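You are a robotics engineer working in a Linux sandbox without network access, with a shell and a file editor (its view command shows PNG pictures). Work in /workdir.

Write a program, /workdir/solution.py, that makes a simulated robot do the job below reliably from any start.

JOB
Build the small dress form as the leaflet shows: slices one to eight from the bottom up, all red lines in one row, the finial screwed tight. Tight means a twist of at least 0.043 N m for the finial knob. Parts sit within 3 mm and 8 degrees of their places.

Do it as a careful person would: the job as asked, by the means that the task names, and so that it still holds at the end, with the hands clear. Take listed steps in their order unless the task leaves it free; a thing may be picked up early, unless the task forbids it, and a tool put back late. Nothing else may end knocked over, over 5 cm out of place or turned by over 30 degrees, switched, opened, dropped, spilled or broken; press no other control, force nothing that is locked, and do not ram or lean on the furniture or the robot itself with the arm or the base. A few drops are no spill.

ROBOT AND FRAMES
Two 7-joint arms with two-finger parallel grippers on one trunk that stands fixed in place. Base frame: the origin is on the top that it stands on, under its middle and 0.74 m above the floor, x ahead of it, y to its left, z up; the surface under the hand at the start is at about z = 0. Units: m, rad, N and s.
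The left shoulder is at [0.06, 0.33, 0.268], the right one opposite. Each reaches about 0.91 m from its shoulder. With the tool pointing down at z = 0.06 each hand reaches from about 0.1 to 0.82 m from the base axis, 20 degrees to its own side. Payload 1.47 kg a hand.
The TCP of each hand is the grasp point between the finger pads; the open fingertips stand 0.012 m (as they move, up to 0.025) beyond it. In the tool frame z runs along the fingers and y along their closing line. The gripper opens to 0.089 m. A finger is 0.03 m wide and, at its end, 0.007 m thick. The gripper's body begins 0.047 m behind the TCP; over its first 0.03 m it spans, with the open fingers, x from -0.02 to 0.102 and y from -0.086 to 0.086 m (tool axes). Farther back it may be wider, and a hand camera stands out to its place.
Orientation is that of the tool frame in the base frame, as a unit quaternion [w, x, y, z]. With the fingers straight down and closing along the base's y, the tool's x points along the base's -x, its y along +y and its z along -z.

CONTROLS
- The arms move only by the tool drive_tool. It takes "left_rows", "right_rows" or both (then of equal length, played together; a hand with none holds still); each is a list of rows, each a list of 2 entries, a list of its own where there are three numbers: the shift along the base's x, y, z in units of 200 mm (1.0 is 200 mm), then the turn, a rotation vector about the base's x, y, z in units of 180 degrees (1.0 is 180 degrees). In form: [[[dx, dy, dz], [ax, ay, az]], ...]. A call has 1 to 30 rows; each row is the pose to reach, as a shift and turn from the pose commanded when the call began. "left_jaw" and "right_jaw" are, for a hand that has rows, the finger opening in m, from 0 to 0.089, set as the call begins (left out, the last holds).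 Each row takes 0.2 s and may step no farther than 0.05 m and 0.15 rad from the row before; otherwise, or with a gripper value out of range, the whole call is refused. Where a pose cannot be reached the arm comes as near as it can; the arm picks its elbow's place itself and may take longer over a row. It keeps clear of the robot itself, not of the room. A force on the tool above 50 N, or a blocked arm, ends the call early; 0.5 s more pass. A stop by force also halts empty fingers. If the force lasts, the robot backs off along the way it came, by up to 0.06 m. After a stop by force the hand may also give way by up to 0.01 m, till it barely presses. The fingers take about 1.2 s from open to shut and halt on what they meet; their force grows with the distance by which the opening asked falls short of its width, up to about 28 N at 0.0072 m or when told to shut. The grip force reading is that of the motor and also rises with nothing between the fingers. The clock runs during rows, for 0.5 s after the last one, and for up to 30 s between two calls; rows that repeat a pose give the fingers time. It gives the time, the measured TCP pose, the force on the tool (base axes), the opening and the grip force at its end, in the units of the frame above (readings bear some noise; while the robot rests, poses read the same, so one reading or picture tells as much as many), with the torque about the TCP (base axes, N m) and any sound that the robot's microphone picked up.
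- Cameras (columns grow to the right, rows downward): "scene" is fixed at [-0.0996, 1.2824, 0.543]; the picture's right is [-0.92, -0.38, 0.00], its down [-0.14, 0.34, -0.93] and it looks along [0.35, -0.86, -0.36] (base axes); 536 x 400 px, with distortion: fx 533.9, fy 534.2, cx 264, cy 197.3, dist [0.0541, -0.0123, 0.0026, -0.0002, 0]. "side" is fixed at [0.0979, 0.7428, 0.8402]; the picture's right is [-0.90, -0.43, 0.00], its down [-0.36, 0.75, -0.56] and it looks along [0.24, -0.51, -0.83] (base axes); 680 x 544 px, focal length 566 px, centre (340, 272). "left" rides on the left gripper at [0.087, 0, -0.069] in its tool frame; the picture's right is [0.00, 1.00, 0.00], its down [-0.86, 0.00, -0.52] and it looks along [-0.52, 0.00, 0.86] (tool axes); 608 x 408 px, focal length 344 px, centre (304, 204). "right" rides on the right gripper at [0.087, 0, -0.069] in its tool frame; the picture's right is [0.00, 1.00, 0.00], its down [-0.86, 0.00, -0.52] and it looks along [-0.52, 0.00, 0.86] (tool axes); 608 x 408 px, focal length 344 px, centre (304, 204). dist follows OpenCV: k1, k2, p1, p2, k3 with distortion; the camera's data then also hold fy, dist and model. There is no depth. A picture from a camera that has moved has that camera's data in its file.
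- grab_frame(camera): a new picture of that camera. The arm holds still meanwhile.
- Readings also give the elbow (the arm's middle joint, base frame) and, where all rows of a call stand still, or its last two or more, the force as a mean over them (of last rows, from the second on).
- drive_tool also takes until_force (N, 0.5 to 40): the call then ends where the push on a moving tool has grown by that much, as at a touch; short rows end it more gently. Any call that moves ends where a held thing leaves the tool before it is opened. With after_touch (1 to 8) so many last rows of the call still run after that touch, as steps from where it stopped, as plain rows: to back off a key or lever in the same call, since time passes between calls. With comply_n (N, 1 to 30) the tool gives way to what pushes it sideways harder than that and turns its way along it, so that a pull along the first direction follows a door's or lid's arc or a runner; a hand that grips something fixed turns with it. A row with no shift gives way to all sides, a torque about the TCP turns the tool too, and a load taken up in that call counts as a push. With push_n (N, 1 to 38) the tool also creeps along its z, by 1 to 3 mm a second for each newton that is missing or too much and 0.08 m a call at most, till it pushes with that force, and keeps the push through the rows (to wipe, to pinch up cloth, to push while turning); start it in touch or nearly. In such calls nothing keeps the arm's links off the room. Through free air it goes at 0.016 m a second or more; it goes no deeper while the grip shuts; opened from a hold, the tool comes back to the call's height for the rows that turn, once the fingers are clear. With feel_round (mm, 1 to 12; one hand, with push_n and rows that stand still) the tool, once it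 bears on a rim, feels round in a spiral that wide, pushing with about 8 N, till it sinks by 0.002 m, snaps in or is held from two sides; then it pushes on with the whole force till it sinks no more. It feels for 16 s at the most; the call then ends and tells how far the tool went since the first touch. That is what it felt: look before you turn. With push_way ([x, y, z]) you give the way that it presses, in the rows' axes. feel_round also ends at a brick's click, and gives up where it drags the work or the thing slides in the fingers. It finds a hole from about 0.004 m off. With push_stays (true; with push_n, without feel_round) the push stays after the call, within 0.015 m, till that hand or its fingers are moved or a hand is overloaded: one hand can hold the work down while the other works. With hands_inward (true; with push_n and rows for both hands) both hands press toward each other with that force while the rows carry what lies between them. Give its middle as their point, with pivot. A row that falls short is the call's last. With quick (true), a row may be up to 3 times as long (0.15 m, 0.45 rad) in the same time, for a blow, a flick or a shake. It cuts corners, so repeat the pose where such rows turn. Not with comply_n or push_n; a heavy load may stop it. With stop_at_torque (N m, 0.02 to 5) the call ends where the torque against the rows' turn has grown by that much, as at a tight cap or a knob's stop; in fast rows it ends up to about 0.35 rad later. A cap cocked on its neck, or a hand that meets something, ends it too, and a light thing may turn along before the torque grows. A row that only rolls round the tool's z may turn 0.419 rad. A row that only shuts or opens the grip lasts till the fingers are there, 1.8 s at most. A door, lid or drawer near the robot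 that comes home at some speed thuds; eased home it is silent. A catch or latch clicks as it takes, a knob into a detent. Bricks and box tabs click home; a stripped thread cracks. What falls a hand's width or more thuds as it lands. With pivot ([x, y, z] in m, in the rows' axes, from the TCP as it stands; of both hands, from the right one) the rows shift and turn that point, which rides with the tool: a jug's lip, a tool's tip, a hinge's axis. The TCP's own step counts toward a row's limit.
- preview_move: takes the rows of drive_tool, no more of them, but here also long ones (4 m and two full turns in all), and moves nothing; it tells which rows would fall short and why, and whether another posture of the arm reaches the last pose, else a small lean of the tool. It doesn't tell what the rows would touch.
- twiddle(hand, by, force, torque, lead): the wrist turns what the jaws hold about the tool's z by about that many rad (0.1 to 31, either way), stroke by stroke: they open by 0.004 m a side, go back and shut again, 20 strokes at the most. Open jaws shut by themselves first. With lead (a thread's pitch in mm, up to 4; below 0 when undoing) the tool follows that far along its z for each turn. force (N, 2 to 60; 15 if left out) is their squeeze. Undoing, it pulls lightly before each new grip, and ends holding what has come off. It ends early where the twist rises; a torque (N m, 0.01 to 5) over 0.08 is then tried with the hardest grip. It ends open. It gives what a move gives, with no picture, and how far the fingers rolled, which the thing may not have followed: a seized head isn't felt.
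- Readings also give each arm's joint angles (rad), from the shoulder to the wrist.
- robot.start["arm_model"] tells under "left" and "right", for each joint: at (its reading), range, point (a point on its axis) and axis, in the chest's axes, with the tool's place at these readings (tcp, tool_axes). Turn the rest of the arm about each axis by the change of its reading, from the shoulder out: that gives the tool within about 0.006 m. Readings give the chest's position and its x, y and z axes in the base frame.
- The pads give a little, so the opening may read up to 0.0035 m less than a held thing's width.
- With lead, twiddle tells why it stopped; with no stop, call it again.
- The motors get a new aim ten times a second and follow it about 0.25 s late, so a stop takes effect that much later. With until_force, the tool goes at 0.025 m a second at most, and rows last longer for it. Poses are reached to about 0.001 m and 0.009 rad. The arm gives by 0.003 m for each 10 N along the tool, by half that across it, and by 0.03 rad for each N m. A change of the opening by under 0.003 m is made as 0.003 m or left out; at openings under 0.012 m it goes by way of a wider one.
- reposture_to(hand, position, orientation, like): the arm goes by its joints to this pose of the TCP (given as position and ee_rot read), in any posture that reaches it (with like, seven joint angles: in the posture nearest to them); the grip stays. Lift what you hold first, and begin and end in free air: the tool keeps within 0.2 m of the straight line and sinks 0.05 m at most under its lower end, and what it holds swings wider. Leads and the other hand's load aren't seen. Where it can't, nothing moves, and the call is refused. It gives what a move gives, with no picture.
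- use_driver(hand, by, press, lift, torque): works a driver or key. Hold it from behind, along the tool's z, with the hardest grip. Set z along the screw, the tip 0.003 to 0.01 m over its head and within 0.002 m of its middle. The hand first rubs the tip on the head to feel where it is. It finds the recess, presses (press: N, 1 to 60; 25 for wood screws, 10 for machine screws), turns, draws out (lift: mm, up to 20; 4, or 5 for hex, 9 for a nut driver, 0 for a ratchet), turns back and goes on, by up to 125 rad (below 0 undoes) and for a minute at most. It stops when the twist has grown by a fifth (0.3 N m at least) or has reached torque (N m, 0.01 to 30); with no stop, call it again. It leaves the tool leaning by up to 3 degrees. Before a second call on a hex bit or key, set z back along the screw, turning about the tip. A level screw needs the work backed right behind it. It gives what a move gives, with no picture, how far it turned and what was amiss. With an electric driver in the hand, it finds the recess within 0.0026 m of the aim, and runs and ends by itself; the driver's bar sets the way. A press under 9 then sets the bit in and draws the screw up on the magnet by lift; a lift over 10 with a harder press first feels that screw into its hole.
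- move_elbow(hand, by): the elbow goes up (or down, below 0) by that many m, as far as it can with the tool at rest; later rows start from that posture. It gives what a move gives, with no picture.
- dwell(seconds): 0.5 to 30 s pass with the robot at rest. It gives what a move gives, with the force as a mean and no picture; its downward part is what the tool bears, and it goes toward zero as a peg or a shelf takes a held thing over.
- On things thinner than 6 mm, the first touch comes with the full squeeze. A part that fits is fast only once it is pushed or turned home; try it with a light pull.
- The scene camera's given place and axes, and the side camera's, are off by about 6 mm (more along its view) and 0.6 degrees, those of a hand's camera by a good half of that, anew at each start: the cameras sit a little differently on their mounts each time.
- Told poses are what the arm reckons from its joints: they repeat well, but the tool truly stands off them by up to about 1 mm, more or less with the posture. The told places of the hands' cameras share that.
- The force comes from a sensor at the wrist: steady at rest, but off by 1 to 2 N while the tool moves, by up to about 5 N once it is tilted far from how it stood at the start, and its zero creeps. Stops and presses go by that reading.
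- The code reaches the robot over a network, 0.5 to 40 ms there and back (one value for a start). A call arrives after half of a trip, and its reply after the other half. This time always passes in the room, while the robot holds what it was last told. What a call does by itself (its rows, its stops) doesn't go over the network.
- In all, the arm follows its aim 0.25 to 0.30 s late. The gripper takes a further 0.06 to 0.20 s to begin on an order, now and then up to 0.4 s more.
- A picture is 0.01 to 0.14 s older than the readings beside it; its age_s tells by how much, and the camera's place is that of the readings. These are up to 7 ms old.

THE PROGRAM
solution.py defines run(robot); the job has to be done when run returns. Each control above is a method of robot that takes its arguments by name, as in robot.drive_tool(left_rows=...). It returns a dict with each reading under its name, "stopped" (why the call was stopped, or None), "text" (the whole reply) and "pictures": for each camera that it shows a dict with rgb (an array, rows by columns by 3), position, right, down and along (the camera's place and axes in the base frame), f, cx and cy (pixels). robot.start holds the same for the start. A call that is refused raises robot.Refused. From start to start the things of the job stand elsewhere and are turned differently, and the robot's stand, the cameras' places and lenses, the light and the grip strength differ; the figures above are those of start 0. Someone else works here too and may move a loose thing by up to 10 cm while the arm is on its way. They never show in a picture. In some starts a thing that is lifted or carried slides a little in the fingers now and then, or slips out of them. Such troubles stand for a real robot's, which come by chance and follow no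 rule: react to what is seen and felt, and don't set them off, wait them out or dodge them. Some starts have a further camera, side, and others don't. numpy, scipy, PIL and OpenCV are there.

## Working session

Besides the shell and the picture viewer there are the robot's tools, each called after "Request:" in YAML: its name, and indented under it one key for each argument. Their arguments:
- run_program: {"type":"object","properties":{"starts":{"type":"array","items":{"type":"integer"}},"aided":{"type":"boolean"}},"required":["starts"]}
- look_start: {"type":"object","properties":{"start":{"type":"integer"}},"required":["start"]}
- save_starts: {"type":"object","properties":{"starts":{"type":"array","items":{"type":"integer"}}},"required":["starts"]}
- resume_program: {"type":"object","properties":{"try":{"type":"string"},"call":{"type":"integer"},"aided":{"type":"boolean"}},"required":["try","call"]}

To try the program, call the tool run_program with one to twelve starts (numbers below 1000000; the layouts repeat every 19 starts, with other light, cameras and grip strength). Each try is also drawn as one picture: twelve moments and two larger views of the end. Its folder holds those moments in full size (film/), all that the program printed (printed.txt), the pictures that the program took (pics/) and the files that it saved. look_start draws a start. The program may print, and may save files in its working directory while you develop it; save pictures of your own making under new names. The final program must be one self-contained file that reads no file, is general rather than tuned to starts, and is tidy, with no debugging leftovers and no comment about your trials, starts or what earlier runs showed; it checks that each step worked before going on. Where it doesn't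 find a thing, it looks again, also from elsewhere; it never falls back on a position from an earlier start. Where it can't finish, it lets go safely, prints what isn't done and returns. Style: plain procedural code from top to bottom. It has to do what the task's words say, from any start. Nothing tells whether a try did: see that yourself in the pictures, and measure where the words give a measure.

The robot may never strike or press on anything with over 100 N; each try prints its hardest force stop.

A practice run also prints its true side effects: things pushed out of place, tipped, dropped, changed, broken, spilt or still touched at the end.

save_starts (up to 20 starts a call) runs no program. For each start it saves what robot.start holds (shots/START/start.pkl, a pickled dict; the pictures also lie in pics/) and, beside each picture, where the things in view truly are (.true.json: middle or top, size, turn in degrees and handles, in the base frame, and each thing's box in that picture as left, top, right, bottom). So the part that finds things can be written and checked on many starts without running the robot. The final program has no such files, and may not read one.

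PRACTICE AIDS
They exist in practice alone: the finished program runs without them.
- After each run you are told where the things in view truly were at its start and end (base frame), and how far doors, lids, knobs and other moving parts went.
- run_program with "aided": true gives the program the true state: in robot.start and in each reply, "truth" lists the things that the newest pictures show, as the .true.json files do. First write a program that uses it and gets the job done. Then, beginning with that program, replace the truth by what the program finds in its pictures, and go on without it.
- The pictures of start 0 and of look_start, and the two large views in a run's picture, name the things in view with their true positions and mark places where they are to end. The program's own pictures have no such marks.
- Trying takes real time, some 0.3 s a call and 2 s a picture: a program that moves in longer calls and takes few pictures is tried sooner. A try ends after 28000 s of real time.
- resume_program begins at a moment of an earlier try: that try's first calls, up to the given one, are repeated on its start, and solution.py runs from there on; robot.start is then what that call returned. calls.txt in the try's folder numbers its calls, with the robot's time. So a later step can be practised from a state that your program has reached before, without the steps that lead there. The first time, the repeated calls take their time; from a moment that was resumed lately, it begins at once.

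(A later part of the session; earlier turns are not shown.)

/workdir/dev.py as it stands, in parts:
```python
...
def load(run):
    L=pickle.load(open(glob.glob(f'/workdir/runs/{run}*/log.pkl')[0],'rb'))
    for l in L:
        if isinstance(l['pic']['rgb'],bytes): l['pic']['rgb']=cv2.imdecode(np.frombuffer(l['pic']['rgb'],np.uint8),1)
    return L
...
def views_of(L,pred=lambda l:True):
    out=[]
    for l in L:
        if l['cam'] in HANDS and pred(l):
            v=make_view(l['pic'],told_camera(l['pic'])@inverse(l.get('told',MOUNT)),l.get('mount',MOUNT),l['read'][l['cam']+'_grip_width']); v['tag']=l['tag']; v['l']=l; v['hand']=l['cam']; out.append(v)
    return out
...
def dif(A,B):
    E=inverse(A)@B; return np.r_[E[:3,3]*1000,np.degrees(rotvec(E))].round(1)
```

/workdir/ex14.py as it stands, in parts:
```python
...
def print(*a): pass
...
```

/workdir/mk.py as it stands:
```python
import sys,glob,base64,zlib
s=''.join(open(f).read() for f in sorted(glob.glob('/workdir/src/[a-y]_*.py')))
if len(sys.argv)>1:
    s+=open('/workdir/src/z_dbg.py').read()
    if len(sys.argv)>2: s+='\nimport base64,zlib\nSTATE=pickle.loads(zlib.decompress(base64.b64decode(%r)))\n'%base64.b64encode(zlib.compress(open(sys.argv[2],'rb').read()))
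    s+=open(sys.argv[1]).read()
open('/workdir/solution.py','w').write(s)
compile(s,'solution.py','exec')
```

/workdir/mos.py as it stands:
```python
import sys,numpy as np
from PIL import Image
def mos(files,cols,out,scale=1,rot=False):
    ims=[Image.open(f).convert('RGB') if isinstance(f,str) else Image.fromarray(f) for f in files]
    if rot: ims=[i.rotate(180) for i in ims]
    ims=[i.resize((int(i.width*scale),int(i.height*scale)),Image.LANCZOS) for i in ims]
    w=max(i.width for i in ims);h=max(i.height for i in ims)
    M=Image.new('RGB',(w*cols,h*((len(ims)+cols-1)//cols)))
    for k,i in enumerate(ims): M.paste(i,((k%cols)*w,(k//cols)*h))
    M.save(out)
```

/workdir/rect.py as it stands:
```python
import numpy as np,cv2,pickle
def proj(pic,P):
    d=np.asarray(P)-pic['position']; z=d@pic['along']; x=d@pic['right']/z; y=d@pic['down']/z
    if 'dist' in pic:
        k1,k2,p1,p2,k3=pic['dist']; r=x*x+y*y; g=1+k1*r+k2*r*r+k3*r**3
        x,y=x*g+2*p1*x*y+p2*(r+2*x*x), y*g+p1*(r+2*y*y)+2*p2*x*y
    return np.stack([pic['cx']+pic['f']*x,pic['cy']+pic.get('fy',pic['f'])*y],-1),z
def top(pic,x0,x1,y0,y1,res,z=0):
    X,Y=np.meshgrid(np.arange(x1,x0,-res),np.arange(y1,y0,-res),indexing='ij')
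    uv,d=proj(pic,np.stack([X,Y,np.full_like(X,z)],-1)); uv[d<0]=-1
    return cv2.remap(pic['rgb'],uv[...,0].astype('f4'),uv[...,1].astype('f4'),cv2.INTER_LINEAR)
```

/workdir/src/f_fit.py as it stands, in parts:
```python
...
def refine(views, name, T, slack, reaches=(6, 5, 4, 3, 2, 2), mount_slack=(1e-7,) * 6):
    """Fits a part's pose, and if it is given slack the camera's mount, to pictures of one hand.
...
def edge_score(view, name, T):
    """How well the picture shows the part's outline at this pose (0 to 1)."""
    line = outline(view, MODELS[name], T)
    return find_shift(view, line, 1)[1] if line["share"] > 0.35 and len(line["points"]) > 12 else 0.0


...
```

```bash
cd /workdir && cat src/k_build.py src/l_screw.py src/m_run.py src/z_dbg.py ex11.py ex14.py
```

```text
# ---------------------------------------------------------------- setting a part on the form

def pose_in_hand(view, name, held):
    """The held part's pose in the tool's frame as this view shows it, or None if it isn't there."""
    T = search(view, name, view["tool"] @ held, 0.005, np.radians([0, -4, 4, -8, 8, -12, 12]) if name in LINED else [0])
    T, _ = refine([view], name, T, [0.003, 0.003, 0.002, 0.03, 0.03, 0.1 if name in LINED else 1e-5])
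    return inverse(view["tool"]) @ T if edge_score(view, name, T) > 0.4 else None


def askew(job, name, T):
    """How far a part's red line is turned from the foot's."""
    return wrap(yaw_of(T) - yaw_of(job["form"])) if name in LINED else 0.0


def aim_on_top(job, view, name):
    """The pose at which the part is to go on, measured from the form's top; None if the top isn't there."""
    top = job["top"]
    T = measure([view], top, seat_of(job, top), 0.01)
    if edge_score(view, top, T) < 0.36:
        return None
    off = (T - seat_of(job, top))[:2, 3]
    if np.linalg.norm(off) > 0.004:
        job["form"] = shift(*off, 0) @ job["form"]
    return upright(*T[:2, 3], SEATS[name], yaw_of(job["form"]) + askew(job, top, T))


def press_home(job, hand, name, seat, held, feel):
    """Lowers the held part onto the pegs, and if it may, feels round for them. True if it went home."""
    goal = seat @ inverse(held)
    if name == "finial":
        return lower(job, hand, goal, 5) < 0.0063
    if name == "neck block":    # nothing shows how its square socket is turned, so it is tried in small steps
        for roll in np.arange(0.0, 1.6, 0.075):
            goal = seat @ turn(0, 0, -roll) @ inverse(held)
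            if roll:
                glide(job, hand, shift(0, 0, 0.003) @ tool_pose(job, hand))
                glide(job, hand, shift(0, 0, 0.0105) @ goal, 0.001)
            if lower(job, hand, goal, 5) < 0.002 or jaw_of(job, hand) < 0.004:
                return True
        return False
    if lower(job, hand, goal, 7) > 0.0025 and feel and jaw_of(job, hand) > 0.004:
        drive(job, hand, [(np.zeros(3), np.zeros(3))] * 3, push_n=8, feel_round=3)
    return (tool_pose(job, hand) - goal)[2, 3] < 0.0025


def square_up(job, hand, name, held):
    """Brings the seated part, within the joints' play, to the form's axis and red line, so that errors don't add up."""
    if MODELS[name]["period"]:
        held = pose_in_hand(look(job, hand), name, held)
    if held is not None:
        T = tool_pose(job, hand) @ held
        off = (job["form"] - T)[:2, 3]
        off = unit(off) * np.clip(np.linalg.norm(off) - 0.0008, 0, 0.002)
        back = np.clip(-askew(job, name, T), -0.2, 0.2)
        if np.linalg.norm(off) > 0.0003 or abs(back) > 0.02:
            glide(job, hand, shift(*off, 0) @ T @ turn(0, 0, back) @ inverse(held), 0.0005)


def set_on(job, hand, name, held, width):
    """Brings the held part to the form and seats it. True if it went home; the hand then still holds it."""
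    for attempt in range(4):
        spins = seat_turns(name)
        strokes = [seat_stroke(name, seat_of(job, name) @ spin, held) for spin in spins]
        Q, gaps = postures(job, hand, strokes, "form")
        best = np.argmax(np.minimum(gaps, 0.02) - 0.001 * np.abs(Q - joints(job, hand)).max(1))
        if gaps[best] < -0.003 or not travel(job, hand, strokes[best][0], Q[best]) or not holding(job, hand, width):
            return False
        view = look(job, hand)
        held = pose_in_hand(view, name, held)
        if held is None:
            return False
        seat = aim_on_top(job, covered_by(view, name, view["tool"] @ held), name)
        if seat is None:
            back_off(job, hand, 0.04)
            if not find_form(job):
                return False
            park(job, other_hand(hand))
            continue
        seat = seat @ spins[best]
        for height, stride in ((0.024, 0.015), (0.013, 0.006)):
            if holding(job, hand, width):
                glide(job, hand, shift(0, 0, height) @ seat @ inverse(held), stride)
        again = pose_in_hand(look(job, hand), name, held)
        if again is not None and np.abs(apply(again - held, MODELS[name]["vertices"])[:, :2]).max() > 0.0012:
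            held = again
        for _ in range(2):
            hover = shift(0, 0, 0.013) @ seat @ inverse(held)
            if np.linalg.norm((hover - tool_pose(job, hand))[:2, 3]) > 0.0004:
                glide(job, hand, hover, 0.003)
        if holding(job, hand, width) and press_home(job, hand, name, seat, held, attempt > 0):
            if holding(job, hand, width) and name != "finial":
                square_up(job, hand, name, held)
            return holding(job, hand, width)
        back_off(job, hand, 0.04)
        if not holding(job, hand, width):
            return False
    return False


def is_seated(job, view, name):
    """Whether the view shows the part on its seat."""
    seat = seat_of(job, name)
    T = measure([view], name, seat, 0.006)
    x, y, z = (T - seat)[:3, 3]
    return edge_score(view, name, T) > 0.36 and np.hypot(x, y) < 0.005 and abs(askew(job, name, T)) < 0.14 \
        and z < (0.007 if name == "finial" else 0.0035)


def plan_grip(job, name):
    """The hand and grip for a part, and whether that grip also serves to set it on the form."""
    place = whereabouts(job)[name][0][:3, 3]
    ways = [(hand, leans, to_seat) for leans, to_seat in (((0,), True), ((0,), False), (LEANS, False))
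            for hand in hands_near(job, place[1])]
    earlier = [way for where, way in job["tried ways"] if np.linalg.norm(where - place) < 0.05]
    for hand, leans, to_seat in sorted(ways, key=lambda way: earlier.count(way) // 2):
        park(job, other_hand(hand))
        grip = choose_grip(job, hand, name, leans, to_seat)
        if grip is not None:
            job["tried ways"].append((place, (hand, leans, to_seat)))
            return hand, grip, to_seat
    return None, None, False


def add_part(job, name):
    """Finds a part and sets it on the form, by way of a free spot if it lies awkwardly. True if it is on."""
    last = None
    for _ in range(10):
        if not look_for(job, [name], last):
            return False
        last = whereabouts(job)[name][0]
        hand, grip, to_seat = plan_grip(job, name)
        if hand is None:
            forget(job, name)
            continue
        places = [upright(*last[:2, 3], 0, yaw_of(last))]
        if not to_seat:
            places = free_spots(job, hand, name) + places
        held = pick(job, hand, name, *grip)
        if held is None:
            continue
        if to_seat and set_on(job, hand, name, held, grip[1]):
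            let_go(job, hand)
            if is_seated(job, look(job, hand), name):
                return True
        elif holding(job, hand, grip[1]):
            T = put_down(job, hand, name, held, grip[1], places)
            if T is not None:
                job["sightings"].append((2.0, name, shift(0, 0, TRAY / 2) @ T, look(job, hand)))
        if name not in whereabouts(job):
            last = tool_pose(job, hand)
            set_jaw(job, hand, 0.02)
    return False


# ---------------------------------------------------------------- screwing the finial tight

def side_grips():
    """Level grips on the chest, each (the tool's pose in the form's frame, the width held, a drawback)."""
    holds = [(-0.0048, 0.166, yaw, 0, 0.0547, 0) for yaw in (0, np.pi)]
    holds += [(0, 0.15, yaw, rise, 0.073, 0.005) for yaw in (np.pi / 2, -np.pi / 2) for rise in (0, 0.2)]
    return [(pointing_down(0, y, z, yaw + skew, rise - np.pi / 2) @ shift(0, 0, -0.006), width, drawback + 0.06 * abs(skew))
            for y, z, yaw, rise, width, drawback in holds for skew in (0, 0.2, -0.2)]


def level_postures(job, hand, strokes, near):
    """Like postures, for a tool that may point any way: each stroke is tried from many rough postures."""
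    rng, tries = job["chance"], np.repeat(strokes, 24, axis=0)
    Q = elbow_up(job["arm"][hand], tries[:, 0], rng.uniform(-1.5, 1.5, len(tries)))
    Q, gaps = stroke_postures(job, hand, tries, Q + rng.normal(size=Q.shape) * [0, 0.3, 0, 0.3, 1.5, 0.6, 2], near)
    merit = np.minimum(gaps, 0.025) - 0.001 * np.abs(Q - joints(job, hand)).sum(1)
    best = merit.reshape(-1, 24).argmax(1) + 24 * np.arange(len(strokes))
    return Q[best], gaps[best]


def supposing(job, hand, Q):
    """The job as it would be with this arm in another posture."""
    return {**job, "now": {**job["now"], hand + "_joint angles": Q}}


def plan_screwing(job, hand):
    """The hand's grip on the finial as (tool pose, posture above it), or None."""
    G = pointing_down(0, 0, 0.007 + fingertip(2 * MODELS["finial"]["radius"]), 0)
    tools = [seat_of(job, "finial") @ spin @ G for spin in seat_turns("finial")]
    strokes = [[shift(0, 0, 0.06) @ tool, *(tool @ turn(0, 0, roll) for roll in (0, 1.05, 2.1, 3.15))] for tool in tools]
    Q, gaps = postures(job, hand, strokes, "form")
    best = first_reachable(job, hand, Q, np.minimum(gaps, 0.02) - 0.002 * np.abs(np.abs(Q[:, 6]) - np.pi / 2), gaps > 0)
    return None if best is None else (tools[best], Q[best])


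def plan_steadying(job):
    """The best grip on the chest that leaves the finial to the other hand: (hand, grip, width, posture), or None."""
    options, widths, drawbacks = (np.array(column) for column in zip(*side_grips()))
    tools, plans = job["form"] @ options, []
    for hand in HANDS:
        Q, gaps = level_postures(job, hand, np.stack([tools @ shift(0, 0, -0.085), tools], 1), "form")
        merit = np.minimum(gaps, 0.025) - drawbacks - 0.001 * np.abs(Q - joints(job, hand)).sum(1) - tried(job, hand, tools)
        plans += [(merit[k], hand, k, Q[k]) for k in np.flatnonzero(gaps > 0.003)]
    for _, hand, k, Q in sorted(plans, key=lambda plan: -plan[0]):
        (gripping,), _ = solve_joints(job["arm"][hand], tools[k:k + 1], Q[None])
        if plan_screwing(supposing(job, hand, gripping), other_hand(hand)) and route(job, hand, joints(job, hand), Q):
            return hand, options[k], widths[k], Q
    return None


def measure_torso(job, hand):
    """The pose of the pile of slices as a level hand sees it, or None if it isn't there."""
    view = look(job, hand)
    T, _ = refine([view], "torso", job["form"], [0.004, 0.004, 0.0005, 0.001, 0.001, 0.02], (20, 8, 6, 5, 4, 3, 2, 2))
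    return T if edge_score(view, "torso", T) > 0.3 else None


def steady(job, hand, G, width, posture):
    """Takes the form by its chest. True if the hand holds it."""
    set_jaw(job, hand, OPEN)
    job["tried grips"].append((hand, job["form"] @ G))
    if not travel(job, hand, job["form"] @ G @ shift(0, 0, -0.085), posture):
        return False
    T = measure_torso(job, hand)
    if T is None:
        return False
    if glide(job, hand, shift(*(T - job["form"])[:2, 3], 0) @ job["form"] @ G, 0.008, until_force=5):
        set_jaw(job, hand, 0)
        if holding(job, hand, width):
            return True
    release_form(job, hand)
    return False


def release_form(job, hand):
    set_jaw(job, hand, OPEN)
    back_off(job, hand, 0.085)


def screw_down(job, hand):
    """Turns the finial till the twist has risen to what is asked. True if it has and the finial is down."""
    width = 2 * MODELS["finial"]["radius"]
    set_jaw(job, hand, width + 0.012)
    plan = plan_screwing(job, hand)
    if plan is None or not travel(job, hand, shift(0, 0, 0.06) @ plan[0], plan[1]):
        return False
    view = look(job, hand)
    T = measure([view], "finial", shift(0, 0, 0.003) @ seat_of(job, "finial"), 0.008)
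    if edge_score(view, "finial", T) < 0.4:
        return False
    tight = False
    if glide(job, hand, shift(*(T - seat_of(job, "finial"))[:3, 3]) @ plan[0], 0.008, until_force=5):
        for _ in range(12):
            reply = call(job, "twiddle", hand=hand, by=25, force=15, torque=TWIST, lead=1.0)
            tight = "rose to the torque" in reply["text"]
            if tight or reply["stopped"]:
                break
    if tight:    # the screwing has dragged the neck block to one end of its play: bring it back to the middle
        set_jaw(job, hand, 0)
        glide(job, hand, tool_pose(job, hand) @ turn(0, 0, -0.1))
    set_jaw(job, hand, width + 0.012)
    back_off(job, hand)
    view = look(job, hand)
    T = measure([view], "finial", seat_of(job, "finial"), 0.008)
    return tight and edge_score(view, "finial", T) > 0.4 and T[2, 3] < SEATS["finial"] + 0.002


def tighten(job):
    """One hand steadies the form while the other screws the finial down. True if it is tight."""
    for attempt in range(4):
        if attempt and not find_form(job):
            return False
        for hand in HANDS:
            park(job, hand)
        plan = plan_steadying(job)
        if plan and steady(job, *plan):
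            holder = plan[0]
            tight = screw_down(job, other_hand(holder))
            park(job, other_hand(holder))
            release_form(job, holder)
            if tight:
                return measure_torso(job, holder) is not None
    return False


# ---------------------------------------------------------------- the job

def build(job):
    """Does the job's steps in their order. Gives what isn't done, or None."""
    if not get_ready(job):
        return "the foot wasn't found or didn't stay in place, so nothing is built"
    for name in loose_parts(job):
        if not add_part(job, name):
            return "these parts are not on the form: " + ", ".join(loose_parts(job))
        job.update({"top": name, "tried grips": [], "tried ways": []})
        print(name, "is on")
    return None if tighten(job) else "the finial isn't known to be tight"


def run(robot):
    job = new_job(robot)
    undone = build(job)
    for hand in HANDS:
        park(job, hand)
    print("Not done: " + undone if undone else "The dress form is built and its finial is tight.")

import pickle, time
LOG=[]
STD=('time','left_','right_','chest','left joints','right joints')
LONG=dict(zip(ORDER,['dress form foot','turned stem','oval plate','thigh slice','hip slice','high hip slice','waist slice','midriff slice','bust slice','chest slice','shoulder slice','neck block','finial knob']))
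np.set_printoptions(suppress=True,linewidth=200)
def call(job, control, **arguments):
    try:
        reply = getattr(job["robot"], control)(**arguments)
    except job["robot"].Refused as e:
        print('   ! refused',control,str(e)[:300]); raise
    job["now"].update(reply)
    job['n']=job.get('n',0)+1
    ex=[l for l in reply['text'].split('\n') if not l.startswith(STD) and l!='taken' and (reply['stopped'] or not l.startswith('stops so far'))]
    if (ex or reply['stopped']) and not (control=='preview_move' and 'short' not in reply['text']): print('   !',job['n'],'t%.0f'%job['now']['time'],control,'|'.join(ex)[:360].replace('; the commanded pose now lies on the row\'s line, as far along as the tool got',''))
    if control=='grab_frame':
        c=arguments['camera']; p=reply['pictures'][c]
        if c in HANDS: job.setdefault('lag',[]).append(dif(tool_pose(job,c),told_camera(p)@inverse(job['told mount'][c])))
        LOG.append({'n':job['n'],'tag':job.get('tag',''),'cam':c,'pic':p,'mount':job['mount'].get(c),'told':job['told mount'].get(c),'read':{k:v for k,v in job['now'].items() if k not in('pictures','arm_model','text')}})
    return reply
def status(job,h,tag=''):
    r=job['now']; T=tool_pose(job,h)
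    print(tag,h,'#%d t%.1f'%(job.get('n',0),r['time']),(T[:3,3]*1000).round(1),'yaw %.1f'%np.degrees(yaw_of(T)),'F',r[h+'_wrist_force'],'M',r[h+'_moment'],'w',r[h+'_grip_width'],r[h+'_gripper_force'])
def savelog():
    for l in LOG:
        if not isinstance(l['pic']['rgb'],bytes): l['pic']={**l['pic'],'rgb':cv2.imencode('.png',l['pic']['rgb'])[1].tobytes()}
    pickle.dump(LOG,open('log.pkl','wb'))
def dif(A,B):
    E=inverse(A)@B; return np.r_[E[:3,3]*1000,np.degrees(rotvec(E))].round(1)
def true_pose(t,name):
    b=MODELS[name]['body']; return upright(t['centre'][0],t['centre'][1],t['foot_top_z'][0],np.radians(t['yaw']))@shift(0,-(b[:,1].max()+b[:,1].min())/2,0)
def truth_now(job,name):
    for t in job['now'].get('truth',[]):
        if t['name']==LONG[name]: return true_pose(t,name)
def note(*fits):
    LOG[-1].setdefault('fits',[]).extend(fits)
def aided_job(robot):
    T={t['name']:t for t in robot.start['truth']}; fc=T['dress form foot']['centre']
    job={'robot':robot,'arm':{h:build_arm(robot.start,h) for h in HANDS},'now':dict(robot.start),'form':true_pose(T['dress form foot'],'foot'),'top':'foot',
         'parts':{n:true_pose(T[LONG[n]],n) for n in ORDER[1:] if LONG[n] in T},'trays':[upright(*t['centre'][:2],0,np.radians(t['yaw'])) for n,t in T.items() if 'tray' in n],
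         'room':{'leaflet':T['dress form leaflet']['centre'][0]-0.105,'middle':fc[1]}}
    job['told mount']={h:inverse(tool_pose(job,h))@told_camera(robot.start['pictures'][h]) for h in HANDS}; job['mount']=dict(job['told mount'])
    return job

def stack(job,tag):
    o=[]; F=None
    for n in ORDER:
        T=job.get('truths',{}).get(n)
        if n=='foot': F=T
        if T is not None and F is not None: d=dif(F@shift(0,0,SEATS[n]),T); o.append('%s(%.1f,%.1f,%.0f,%.0f)'%(n[:2]+n[-1],d[0],d[1],d[2],d[5]))
    print(tag,' '.join(o))
def short(x):
    if isinstance(x,np.ndarray) and x.shape==(4,4): return '[%.3f %.3f %.3f y%.0f t%.0f]'%(*x[:3,3],np.degrees(yaw_of(x)),np.degrees(min(tilt_of(x),np.pi-tilt_of(x))))
    if isinstance(x,(tuple,list)): return '('+','.join(short(y) for y in x if not isinstance(y,dict))+')' if len(x)<5 else '..'
    if isinstance(x,np.ndarray): return '.'
    if isinstance(x,(float,np.floating)): return '%.4f'%x
    return str(x)
FULL=[]
def traced(fname,quiet=lambda r:False):
    f=globals()[fname]
    def g(job,*a,**k):
        old=job.get('tag',''); job['tag']=fname+' '+' '.join(x for x in a if isinstance(x,str))
        r=f(job,*a,**k); job['tag']=old
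        line='#%d t%.0f %s %s -> %s'%(job.get('n',0),job['now']['time'],fname,' '.join(x for x in a if isinstance(x,str)),short(r))
        FULL.append(line)
        if not quiet(r): say(line)
        return r
    globals()[fname]=g
import builtins
def say(*a): builtins.print(*a)
def print(*a): FULL.append(' '.join(str(x) for x in a))
traced('put_down',lambda r:r is not None); traced('square_up',lambda r:True)
for n in 'find_form calibrate tighten steady screw_down'.split(): traced(n,lambda r:bool(r))
for n in 'get_ready look_for set_on is_seated press_home add_part'.split(): traced(n,lambda r:bool(r))
for n in 'travel park'.split(): traced(n,lambda r:True)
for n in 'pick aim_on_top measure_torso'.split(): traced(n,lambda r:r is not None)
traced('plan_grip',lambda r:r[0] is not None); traced('lower',lambda r:True); traced('plan_steadying',lambda r:True)
_measure=measure
def measure(views,name,T,reach,tilt=0.002):
    R=_measure(views,name,T,reach,tilt)
    if reach!=0.004 and LOG:
        note((name,R)); tr=truth_now(JOB,name)
        print('   measure',name,dif(T,R),'edge %.2f'%edge_score(views[-1],name,R),'truth',dif(tr,R) if tr is not None else '')
    return R
_pih=pose_in_hand
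def pose_in_hand(view,name,held):
    R=_pih(view,name,held); tr=truth_now(JOB,name)
    if R is None: say('#%d in hand none'%JOB['n'],name)
    else:
        note((name,view['tool']@R)); print('   in hand',name,dif(held,R),'edge %.2f'%edge_score(view,name,view['tool']@R),'truth',dif(tr,view['tool']@R) if tr is not None else '')
    return R
_new_job=new_job
def new_job(robot):
    global JOB
    JOB=_new_job(robot); return JOB
_add_part=add_part
def add_part(job,name):
    pickle.dump({k:v for k,v in job.items() if k in('arm','room','form','top','told mount','mount','n')}|{'sightings':[(a,b,c) for a,b,c,d in job['sightings']]},open('st_%s.pkl'%name.replace(' ',''),'wb'))
    return _add_part(job,name)
_run=run
def run(robot):
    try: _run(robot); say(FULL[-1],'t%.0f'%JOB['now']['time'],'calls',JOB['n'],'cpu %.0f'%time.process_time(),'lower',sum('lower' in l for l in FULL),'left tool',sum('left the tool' in l for l in FULL),'travel fails',sum('travel' in l and 'False' in l for l in FULL),'leant',sum('leant' in l for l in FULL),'staged',sum('put_down' in l for l in FULL))
    finally: savelog(); open('full.txt','w').write('\n'.join(FULL))
import builtins
def say(*a): builtins.print(*a)
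def print(*a): pass
def run(robot):
    job=new_job(robot); rng=np.random.default_rng(int(abs(robot.start['pictures']['left']['rgb'].sum()))%100000); out=[]
    try:
        if not get_ready(job): return
        for name in ['stem','finial','neck block','plate',*rng.permutation(SLICES)]:
            name=str(name)
            if name not in whereabouts(job): continue
            hand,grip,_=plan_grip(job,name)
            if hand is None or pick(job,hand,name,*grip) is None: continue
            h=rng.choice([0.1,0.18,0.27]); side=1 if hand=='left' else -1
            for k in range(10):
                goal=pointing_down(rng.uniform(0.22,job['room']['leaflet']-0.08),job['room']['middle']+side*rng.uniform(0.0,0.3),h+0.04,rng.uniform(1.5,4.5))
                if travel(job,hand,goal): break
            v=rng.choice([0,0.02,0.04]); a=rng.uniform(0,6.3); d=np.array([np.cos(a),np.sin(a),0])*v
            drive(job,hand,[(d*k,np.zeros(3)) for k in (1,2,3)],**{hand+'_jaw':jaw_of(job,hand)+0.02})
            call(job,'dwell',seconds=1.5); glide(job,hand,shift(0,0,0.25-h)@tool_pose(job,hand)); job['tag']='dropped '+name; look(job,hand)
            t=[t for t in job['now'].get('truth',[]) if t['name']==LONG[name]]
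            if not t: call(job,'grab_frame',camera='scene'); t=[t for t in job['now'].get('truth',[]) if t['name']==LONG[name]]
            out.append('%s h%.2f v%.2f '%(name[:2]+name[-1],h,v)+('d%.2f z%.0f t%d'%(np.hypot(*(np.array(t[0]['centre'][:2])-goal[:2,3])),t[0]['foot_top_z'][0]*1000,t[0]['tilt']) if t else '?'))
        job['tag']='survey'
        for k,view in enumerate(views_round(job,None)):
            if k>=15: break
    finally:
        say(' | '.join(out)); savelog(); pickle.dump({k:v for k,v in job.items() if k in('arm','room','form','top','told mount','mount','n')},open('st.pkl','wb'))
```

```bash
cd /workdir && cat t6.py dev.py t18.py t19.py show.py; ls runs | tail -40
```

```text
from t3 import *
cv2.setNumThreads(1)
for run in sys.argv[1:]:
    s=int(run.split('start')[1]); S=start_of(s); V=survey_views(run); t0=time.time()
    TR={t['name']:t for t in TRUTH[s%19]} if isinstance(TRUTH[s%19],list) else TRUTH[s%19]
    truth={}
    for v in V: truth.update(v['truth'])
    job={'arm':{h:build_arm(S,h) for h in HANDS},'form':None,'top':'foot','room':{'leaflet':0.5,'middle':0.15}}
    out=[]
    for v in V:
        if v['tag']=='find': out.append([(round(float(sc),2),tuple(dif(v['truth']['foot'],T)[[0,1,5]].round().astype(int).tolist())) for sc,n,T,_ in recognise(v,['foot'],0,lambda p:on_open_table(job,p))])
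    job['form']=truth['foot']; job['room']={'leaflet':TR['dress form leaflet']['centre'][0]-0.105,'middle':TR['dress form foot']['centre'][1]}
    sg=[x for v in V if v['tag']=='survey' for x in recognise(v,ORDER[1:],0.003,lambda p:on_open_table(job,p))]
    print(run,'%.1fs/view'%((time.time()-t0)/len(V)),out)
    line=[];bad=[]
    for n in ORDER[1:]:
        g=[];
        for sc,m,T,_ in sg:
            if m!=n: continue
            d=dif(truth[n],T)
            if np.hypot(*d[:2])<(9 if s!=25 else 25) and (MODELS[n]['period']<2 or abs(d[5])<10): g.append(sc)
            else: bad.append('%s %.2f@%s'%(n,sc,[k for k,t in truth.items() if np.linalg.norm((t-T)[:2,3])<0.03] or T[:2,3].round(2)))
        line.append('%s:%d/%.2f'%(n[:2]+n[-1],len(g),max(g,default=0)))
    print('  ',' '.join(line)); print('   bad',len(bad),sorted(bad,key=lambda b:-float(b.split('@')[0][-4:]))[:5])
import pickle,glob,os,sys,time,json
from mos import mos
from rect import proj
for _f in sorted(glob.glob('/workdir/src/[a-y]_*.py')): exec(compile(open(_f).read(),_f,'exec'))
def load(run):
    L=pickle.load(open(glob.glob(f'/workdir/runs/{run}*/log.pkl')[0],'rb'))
    for l in L:
        if isinstance(l['pic']['rgb'],bytes): l['pic']['rgb']=cv2.imdecode(np.frombuffer(l['pic']['rgb'],np.uint8),1)
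    return L
def start_of(s): return pickle.load(open(f'/workdir/shots/{s%19}/start.pkl','rb'))
TRUTH=pickle.load(open('/workdir/truth0.pkl','rb'))
def crop(l,c,half,size=300):
    uv,z=proj(l['pic'],np.array(c,float)); r=half*l['pic']['f']/z
    M=np.array([[2*r/size,0,uv[0]-r],[0,2*r/size,uv[1]-r]])
    return cv2.warpAffine(l['pic']['rgb'],M,(size,size),flags=cv2.INTER_CUBIC|cv2.WARP_INVERSE_MAP)[::-1,::-1]

MOUNT = shift(0.0868, 0, -0.0694) @ turn(0, -0.5425, 0) @ turn(0, 0, np.pi / 2)
NAME=dict(zip(ORDER,['dress form foot','turned stem','oval plate','thigh slice','hip slice','high hip slice','waist slice','midriff slice','bust slice','chest slice','shoulder slice','neck block','finial knob']))
SHORT={v:k for k,v in NAME.items()}
def true_pose(t,name):
    b=MODELS[name]['body']; return upright(t['centre'][0],t['centre'][1],t['foot_top_z'][0],np.radians(t['yaw']))@shift(0,-(b[:,1].max()+b[:,1].min())/2,0)
def views_of(L,pred=lambda l:True):
    out=[]
    for l in L:
        if l['cam'] in HANDS and pred(l):
            v=make_view(l['pic'],told_camera(l['pic'])@inverse(l.get('told',MOUNT)),l.get('mount',MOUNT),l['read'][l['cam']+'_grip_width']); v['tag']=l['tag']; v['l']=l; v['hand']=l['cam']; out.append(v)
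    return out
def draw(v,lines,size=400,half=None):
    if isinstance(lines,dict): lines=[lines]
    pl=np.vstack([l['places'] for l in lines])
    if len(pl)==0: return cv2.resize(v['rgb'].astype(np.uint8),(size,size))[::-1,::-1]
    c=(pl.min(0)+pl.max(0))/2; r=half or (np.ptp(pl,axis=0).max()*0.6+4); k=size/(2*r)
    im=cv2.warpAffine(v['rgb'],np.array([[1/k,0,c[0]-r],[0,1/k,c[1]-r]]),(size,size),flags=cv2.INTER_CUBIC|cv2.WARP_INVERSE_MAP).clip(0,255).astype(np.uint8)
    for j,line in enumerate(lines):
      for i,p in enumerate(line['places']):
        q=((p-c+r)*k*16).astype(int); cv2.circle(im,tuple(q),16,(0,255,255) if line['red'][i] else [(0,255,0),(255,0,255),(0,0,255)][j%3],-1,cv2.LINE_AA,4)
    return im[::-1,::-1]
def dif(A,B):
    E=inverse(A)@B; return np.r_[E[:3,3]*1000,np.degrees(rotvec(E))].round(1)
from dev import *
cv2.setNumThreads(1)
def centre(name,T):
    v=MODELS[name]['vertices']; return apply(T,(v.min(0)+v.max(0))/2)
if __name__=='__main__':
  ims=[]; tot=0; n=0
  for run in sys.argv[2:]:
    V=views_of(load(run),lambda l:l['tag']=='survey'); st=pickle.load(open(f'runs/{run}/st.pkl','rb')); st['form']=None
    res={}; best={}
    for v in V:
        for t in v['l']['read']['truth']:
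            if t['name'] in SHORT and t['tilt']>8:
                name=SHORT[t['name']]; c=np.array(t['centre']); p=project(v,c); r=c-camera_of(v)[:3,3]; d=np.linalg.norm(r)
                if not(in_sight(v,p[None],40)[0] and d<0.36 and -r[2]>0.7*d): continue
                t0=time.time(); G=tumbled_guesses(v,name,0.003,lambda p:on_open_table(st,p)); tot+=time.time()-t0; n+=1
                near=[T for T in G if np.linalg.norm((centre(name,T)-c)[:2])<0.015]
                key='%s t%d'%(name,t['tilt'])
                s='-'
                if near:
                    T=near[0]; sc=tumbled_likeness(v,name,T); s='%.2f(%+d,z%+d)'%(sc,np.degrees(tilt_of(T))-t['tilt'],(centre(name,T)-c)[2]*1000)
                    if sc>best.get(key,(0,))[0]: best[key]=(sc,v,name,T)
                far=[tumbled_likeness(v,name,T) for T in G if np.linalg.norm((centre(name,T)-c)[:2])>=0.015]
                if far and far[0]>1.1: s+='!%.2f'%far[0]
                res.setdefault(key,[]).append(s)
        v.pop('maps',None)
    for k,s in res.items(): print(run[9:],k,' '.join(s))
    for k,(sc,v,name,T) in best.items():
        im=draw(v,outline(v,MODELS[name],T,4),200).copy(); cv2.putText(im,run[9:]+' '+k,(3,14),0,0.45,(0,0,255),1); ims.append(im)
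  print('%.1f s'%(tot/n)); mos(ims,7,'v/%s.png'%sys.argv[1])
from dev import *
res={}
for run in sorted(glob.glob('runs/022_*')):
    V=views_of(load(run[5:]),lambda l:l['tag'].startswith('pick') and l.get('fits'))
    for a,b in zip(V,V[1:]):
        if a['tag']==b['tag'] and b['l']['n']-a['l']['n']==2:
            name,T=b['l']['fits'][-1]
            if edge_score(b,name,T)<0.35: continue
            R=measure([a,b],name,T,0.003,0.1); res.setdefault(name,[]).append((np.degrees(tilt_of(R)),(R[2,3]-TRAY*(R[2,3]>TRAY/2))*1000))
for n,r in res.items():
    r=np.array(r); print(n,len(r),'tilt med %.1f max %.1f  dz mean %.1f max %.1f'%(np.median(r[:,0]),r[:,0].max(),r[:,1].mean(),np.abs(r[:,1]).max()))
# stem side views
ims=[]
for run in ('023_start0','023_start5','023_start11','023_start2'):
  for v in views_of(load(run),lambda l:l['tag'] in('survey','dropped stem')):
    for t in v['l']['read']['truth']:
        if t['name']=='turned stem' and t['tilt']==94:
            c=np.array(t['centre']); p=project(v,c); d=np.linalg.norm(c-camera_of(v)[:3,3])
            if in_sight(v,p[None],30)[0] and d<0.33:
                best=(-9,)
                for yaw in np.arange(24)*np.pi/12:
                  for roll in (0,0.5,1.0):
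                    T=upright(*c,yaw)@turn(0,np.radians(94),0)@turn(0,0,roll)@shift(0,0,-0.018); s,T=best_shift(v,'stem',T,0.003)
                    if s>best[0]: best=(s,T)
                ims.append(draw(v,outline(v,MODELS['stem'],best[1],2),400))
mos(ims[:8],4,'v/a.png')
from dev import *
run=sys.argv[1]; L=load(run); V=views_of(L)
sel=[int(a) for a in sys.argv[2:]]
if len(sel)==2 and sel[0]<sel[1]: V=[v for v in V if sel[0]<=v['l']['n']<=sel[1]]
elif sel: V=[v for v in V if v['l']['n'] in sel]
ims=[]
for v in V:
    im=cv2.resize(v['rgb'].astype(np.uint8),None,fx=1,fy=1)
    for j,(n,T) in enumerate(v['l'].get('fits',[])):
        line=outline(v,MODELS[n],T,5)
        for p in line['places']: cv2.circle(im,tuple((p*16).astype(int)),12,[(0,255,0),(255,0,255),(0,0,255)][j%3],-1,cv2.LINE_AA,4)
    im=im[::-1,::-1].copy(); cv2.putText(im,f"{v['l']['n']} {v['hand']} {v['tag']}",(5,18),0,0.6,(0,0,255),2); ims.append(im)
mos(ims,3,'v/a.png')
017_start33
018_start19
018_start25
018_start8
019_start19
019_start25
020_start25
020_start8
021_start39
021_start40
021_start42
021_start47
021_start48
021_start49
021_start50
021_start51
021_start53
021_start54
021_start55
021_start56
022_start58
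022_start59
022_start61
022_start62
022_start64
022_start65
022_start67
022_start68
022_start70
022_start71
022_start73
022_start74
023_start0
023_start11
023_start13
023_start16
023_start18
023_start2
023_start5
023_start8
```

```bash
cd /workdir && export OMP_NUM_THREADS=1 OPENBLAS_NUM_THREADS=1 && ls -d runs/014* | sed 's#runs/##' | tr '\n' ' '; echo; R=$(ls -d runs/014* | sed 's#runs/##' | head -8); (python3 t6.py $(echo $R | cut -d' ' -f1-4) > /tmp/a.txt 2>&1 &  python3 t6.py $(echo $R | cut -d' ' -f5-8) > /tmp/b.txt 2>&1; wait); cat /tmp/a.txt /tmp/b.txt | cut -c1-260
```

```text
014_start19 014_start20 014_start21 014_start22 014_start24 014_start25 
014_start19 0.5s/view [[], [(1.66, (3, -1, 0))]]
   stm:9/1.51 ple:2/1.63 sl1:6/1.63 sl2:4/1.68 sl3:6/1.64 sl4:5/1.66 sl5:4/1.62 sl6:6/1.68 sl7:8/1.66 sl8:3/1.56 nek:6/1.65 fil:7/1.56
   bad 2 ["stem 1.24@['neck block']", "stem 1.21@['neck block']"]
014_start20 0.5s/view [[(1.71, (0, 4, -2))], [(1.76, (6, 3, -1))]]
   stm:6/1.47 ple:7/1.69 sl1:8/1.67 sl2:9/1.64 sl3:5/1.69 sl4:6/1.66 sl5:7/1.68 sl6:4/1.56 sl7:7/1.68 sl8:7/1.69 nek:5/1.68 fil:6/1.66
   bad 1 ["stem 1.28@['neck block']"]
014_start21 0.6s/view [[], [(1.7, (-2, 0, 2))]]
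   stm:7/1.53 ple:6/1.71 sl1:8/1.71 sl2:6/1.65 sl3:9/1.66 sl4:6/1.65 sl5:7/1.66 sl6:5/1.59 sl7:6/1.68 sl8:6/1.68 nek:6/1.66 fil:8/1.57
   bad 1 ["stem 1.19@['neck block']"]
014_start22 0.5s/view [[(1.58, (8, 1, -5))], [(1.47, (6, -9, -2))]]
   stm:5/1.41 ple:5/1.70 sl1:3/1.62 sl2:7/1.66 sl3:3/1.62 sl4:5/1.66 sl5:6/1.70 sl6:3/1.52 sl7:9/1.69 sl8:5/1.67 nek:2/1.55 fil:6/1.64
   bad 0 []
014_start24 0.5s/view [[(1.75, (0, 0, 0))], [(1.71, (1, 0, 0))]]
   stm:6/1.37 ple:3/1.62 sl1:5/1.63 sl2:5/1.70 sl3:5/1.65 sl4:3/1.65 sl5:4/1.68 sl6:4/1.69 sl7:4/1.67 sl8:3/1.66 nek:5/1.67 fil:5/1.59
   bad 2 ["stem 1.23@['neck block']", "stem 1.23@['neck block']"]
014_start25 0.5s/view [[(1.68, (3, 4, 0))], [(1.63, (4, 0, 0))]]
   stm:4/1.50 ple:5/1.65 sl1:6/1.71 sl2:5/1.64 sl3:2/1.61 sl4:8/1.63 sl5:6/1.68 sl6:2/1.52 sl7:6/1.69 sl8:2/1.63 nek:4/1.58 fil:3/1.54
   bad 1 ["stem 1.26@['stem']"]
```

```bash
cd /workdir && export OMP_NUM_THREADS=1 OPENBLAS_NUM_THREADS=1 && cat > t20.py <<'E'
from dev import *
for run in sorted(glob.glob('runs/022_*')):
    V=views_of(load(run[5:]),lambda l:l['tag'].startswith('measure_torso'))
    st=glob.glob(run+'/st_finial.pkl')
    if not st: continue
    form=pickle.load(open(st[0],'rb'))['form']
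    o=[]
    for v in V:
        T,_=refine([v],'torso',form,[0.004, 0.004, 0.0005, 0.001, 0.001, 0.02], (20, 8, 6, 5, 4, 3, 2, 2))
        o.append((dif(form,T)[[0,1,5]].tolist(),round(float(edge_score(v,'torso',T)),2)))
    print(run,o)
E
python3 t20.py
```

```text
runs/022_start58 [([-0.1, 1.6, 2.4], 0.49), ([-0.8, 1.6, -0.6], 0.47)]
runs/022_start59 [([-0.1, -0.9, 0.4], 0.53), ([0.3, -0.3, 0.3], 0.48)]
runs/022_start61 [([-1.7, -0.2, -0.9], 0.56), ([-0.5, 0.5, -1.1], 0.54)]
runs/022_start62 [([-0.6, 0.7, 0.6], 0.44), ([-0.9, 1.7, -1.3], 0.44)]
runs/022_start64 [([-1.7, -0.2, 0.9], 0.54), ([-1.6, 0.3, 0.3], 0.53)]
runs/022_start65 [([0.1, -0.2, -0.8], 0.47), ([-0.3, 0.5, -0.8], 0.47)]
runs/022_start67 []
runs/022_start68 [([0.7, 0.5, 2.2], 0.54), ([0.3, 1.3, 0.8], 0.53)]
runs/022_start70 []
runs/022_start71 [([2.6, -1.4, 0.5], 0.35), ([2.7, -1.4, -0.5], 0.32)]
runs/022_start73 [([2.5, 3.9, 0.6], 0.38), ([2.6, 5.2, -1.1], 0.37)]
runs/022_start74 [([1.3, -1.1, 2.6], 0.36), ([1.1, 0.8, 1.3], 0.38)]
```

```bash
cd /workdir && cp -r src old/src_023 && python3 mk.py ex11.py && wc solution.py
```

```text
 1730 11023 86397 solution.py
```

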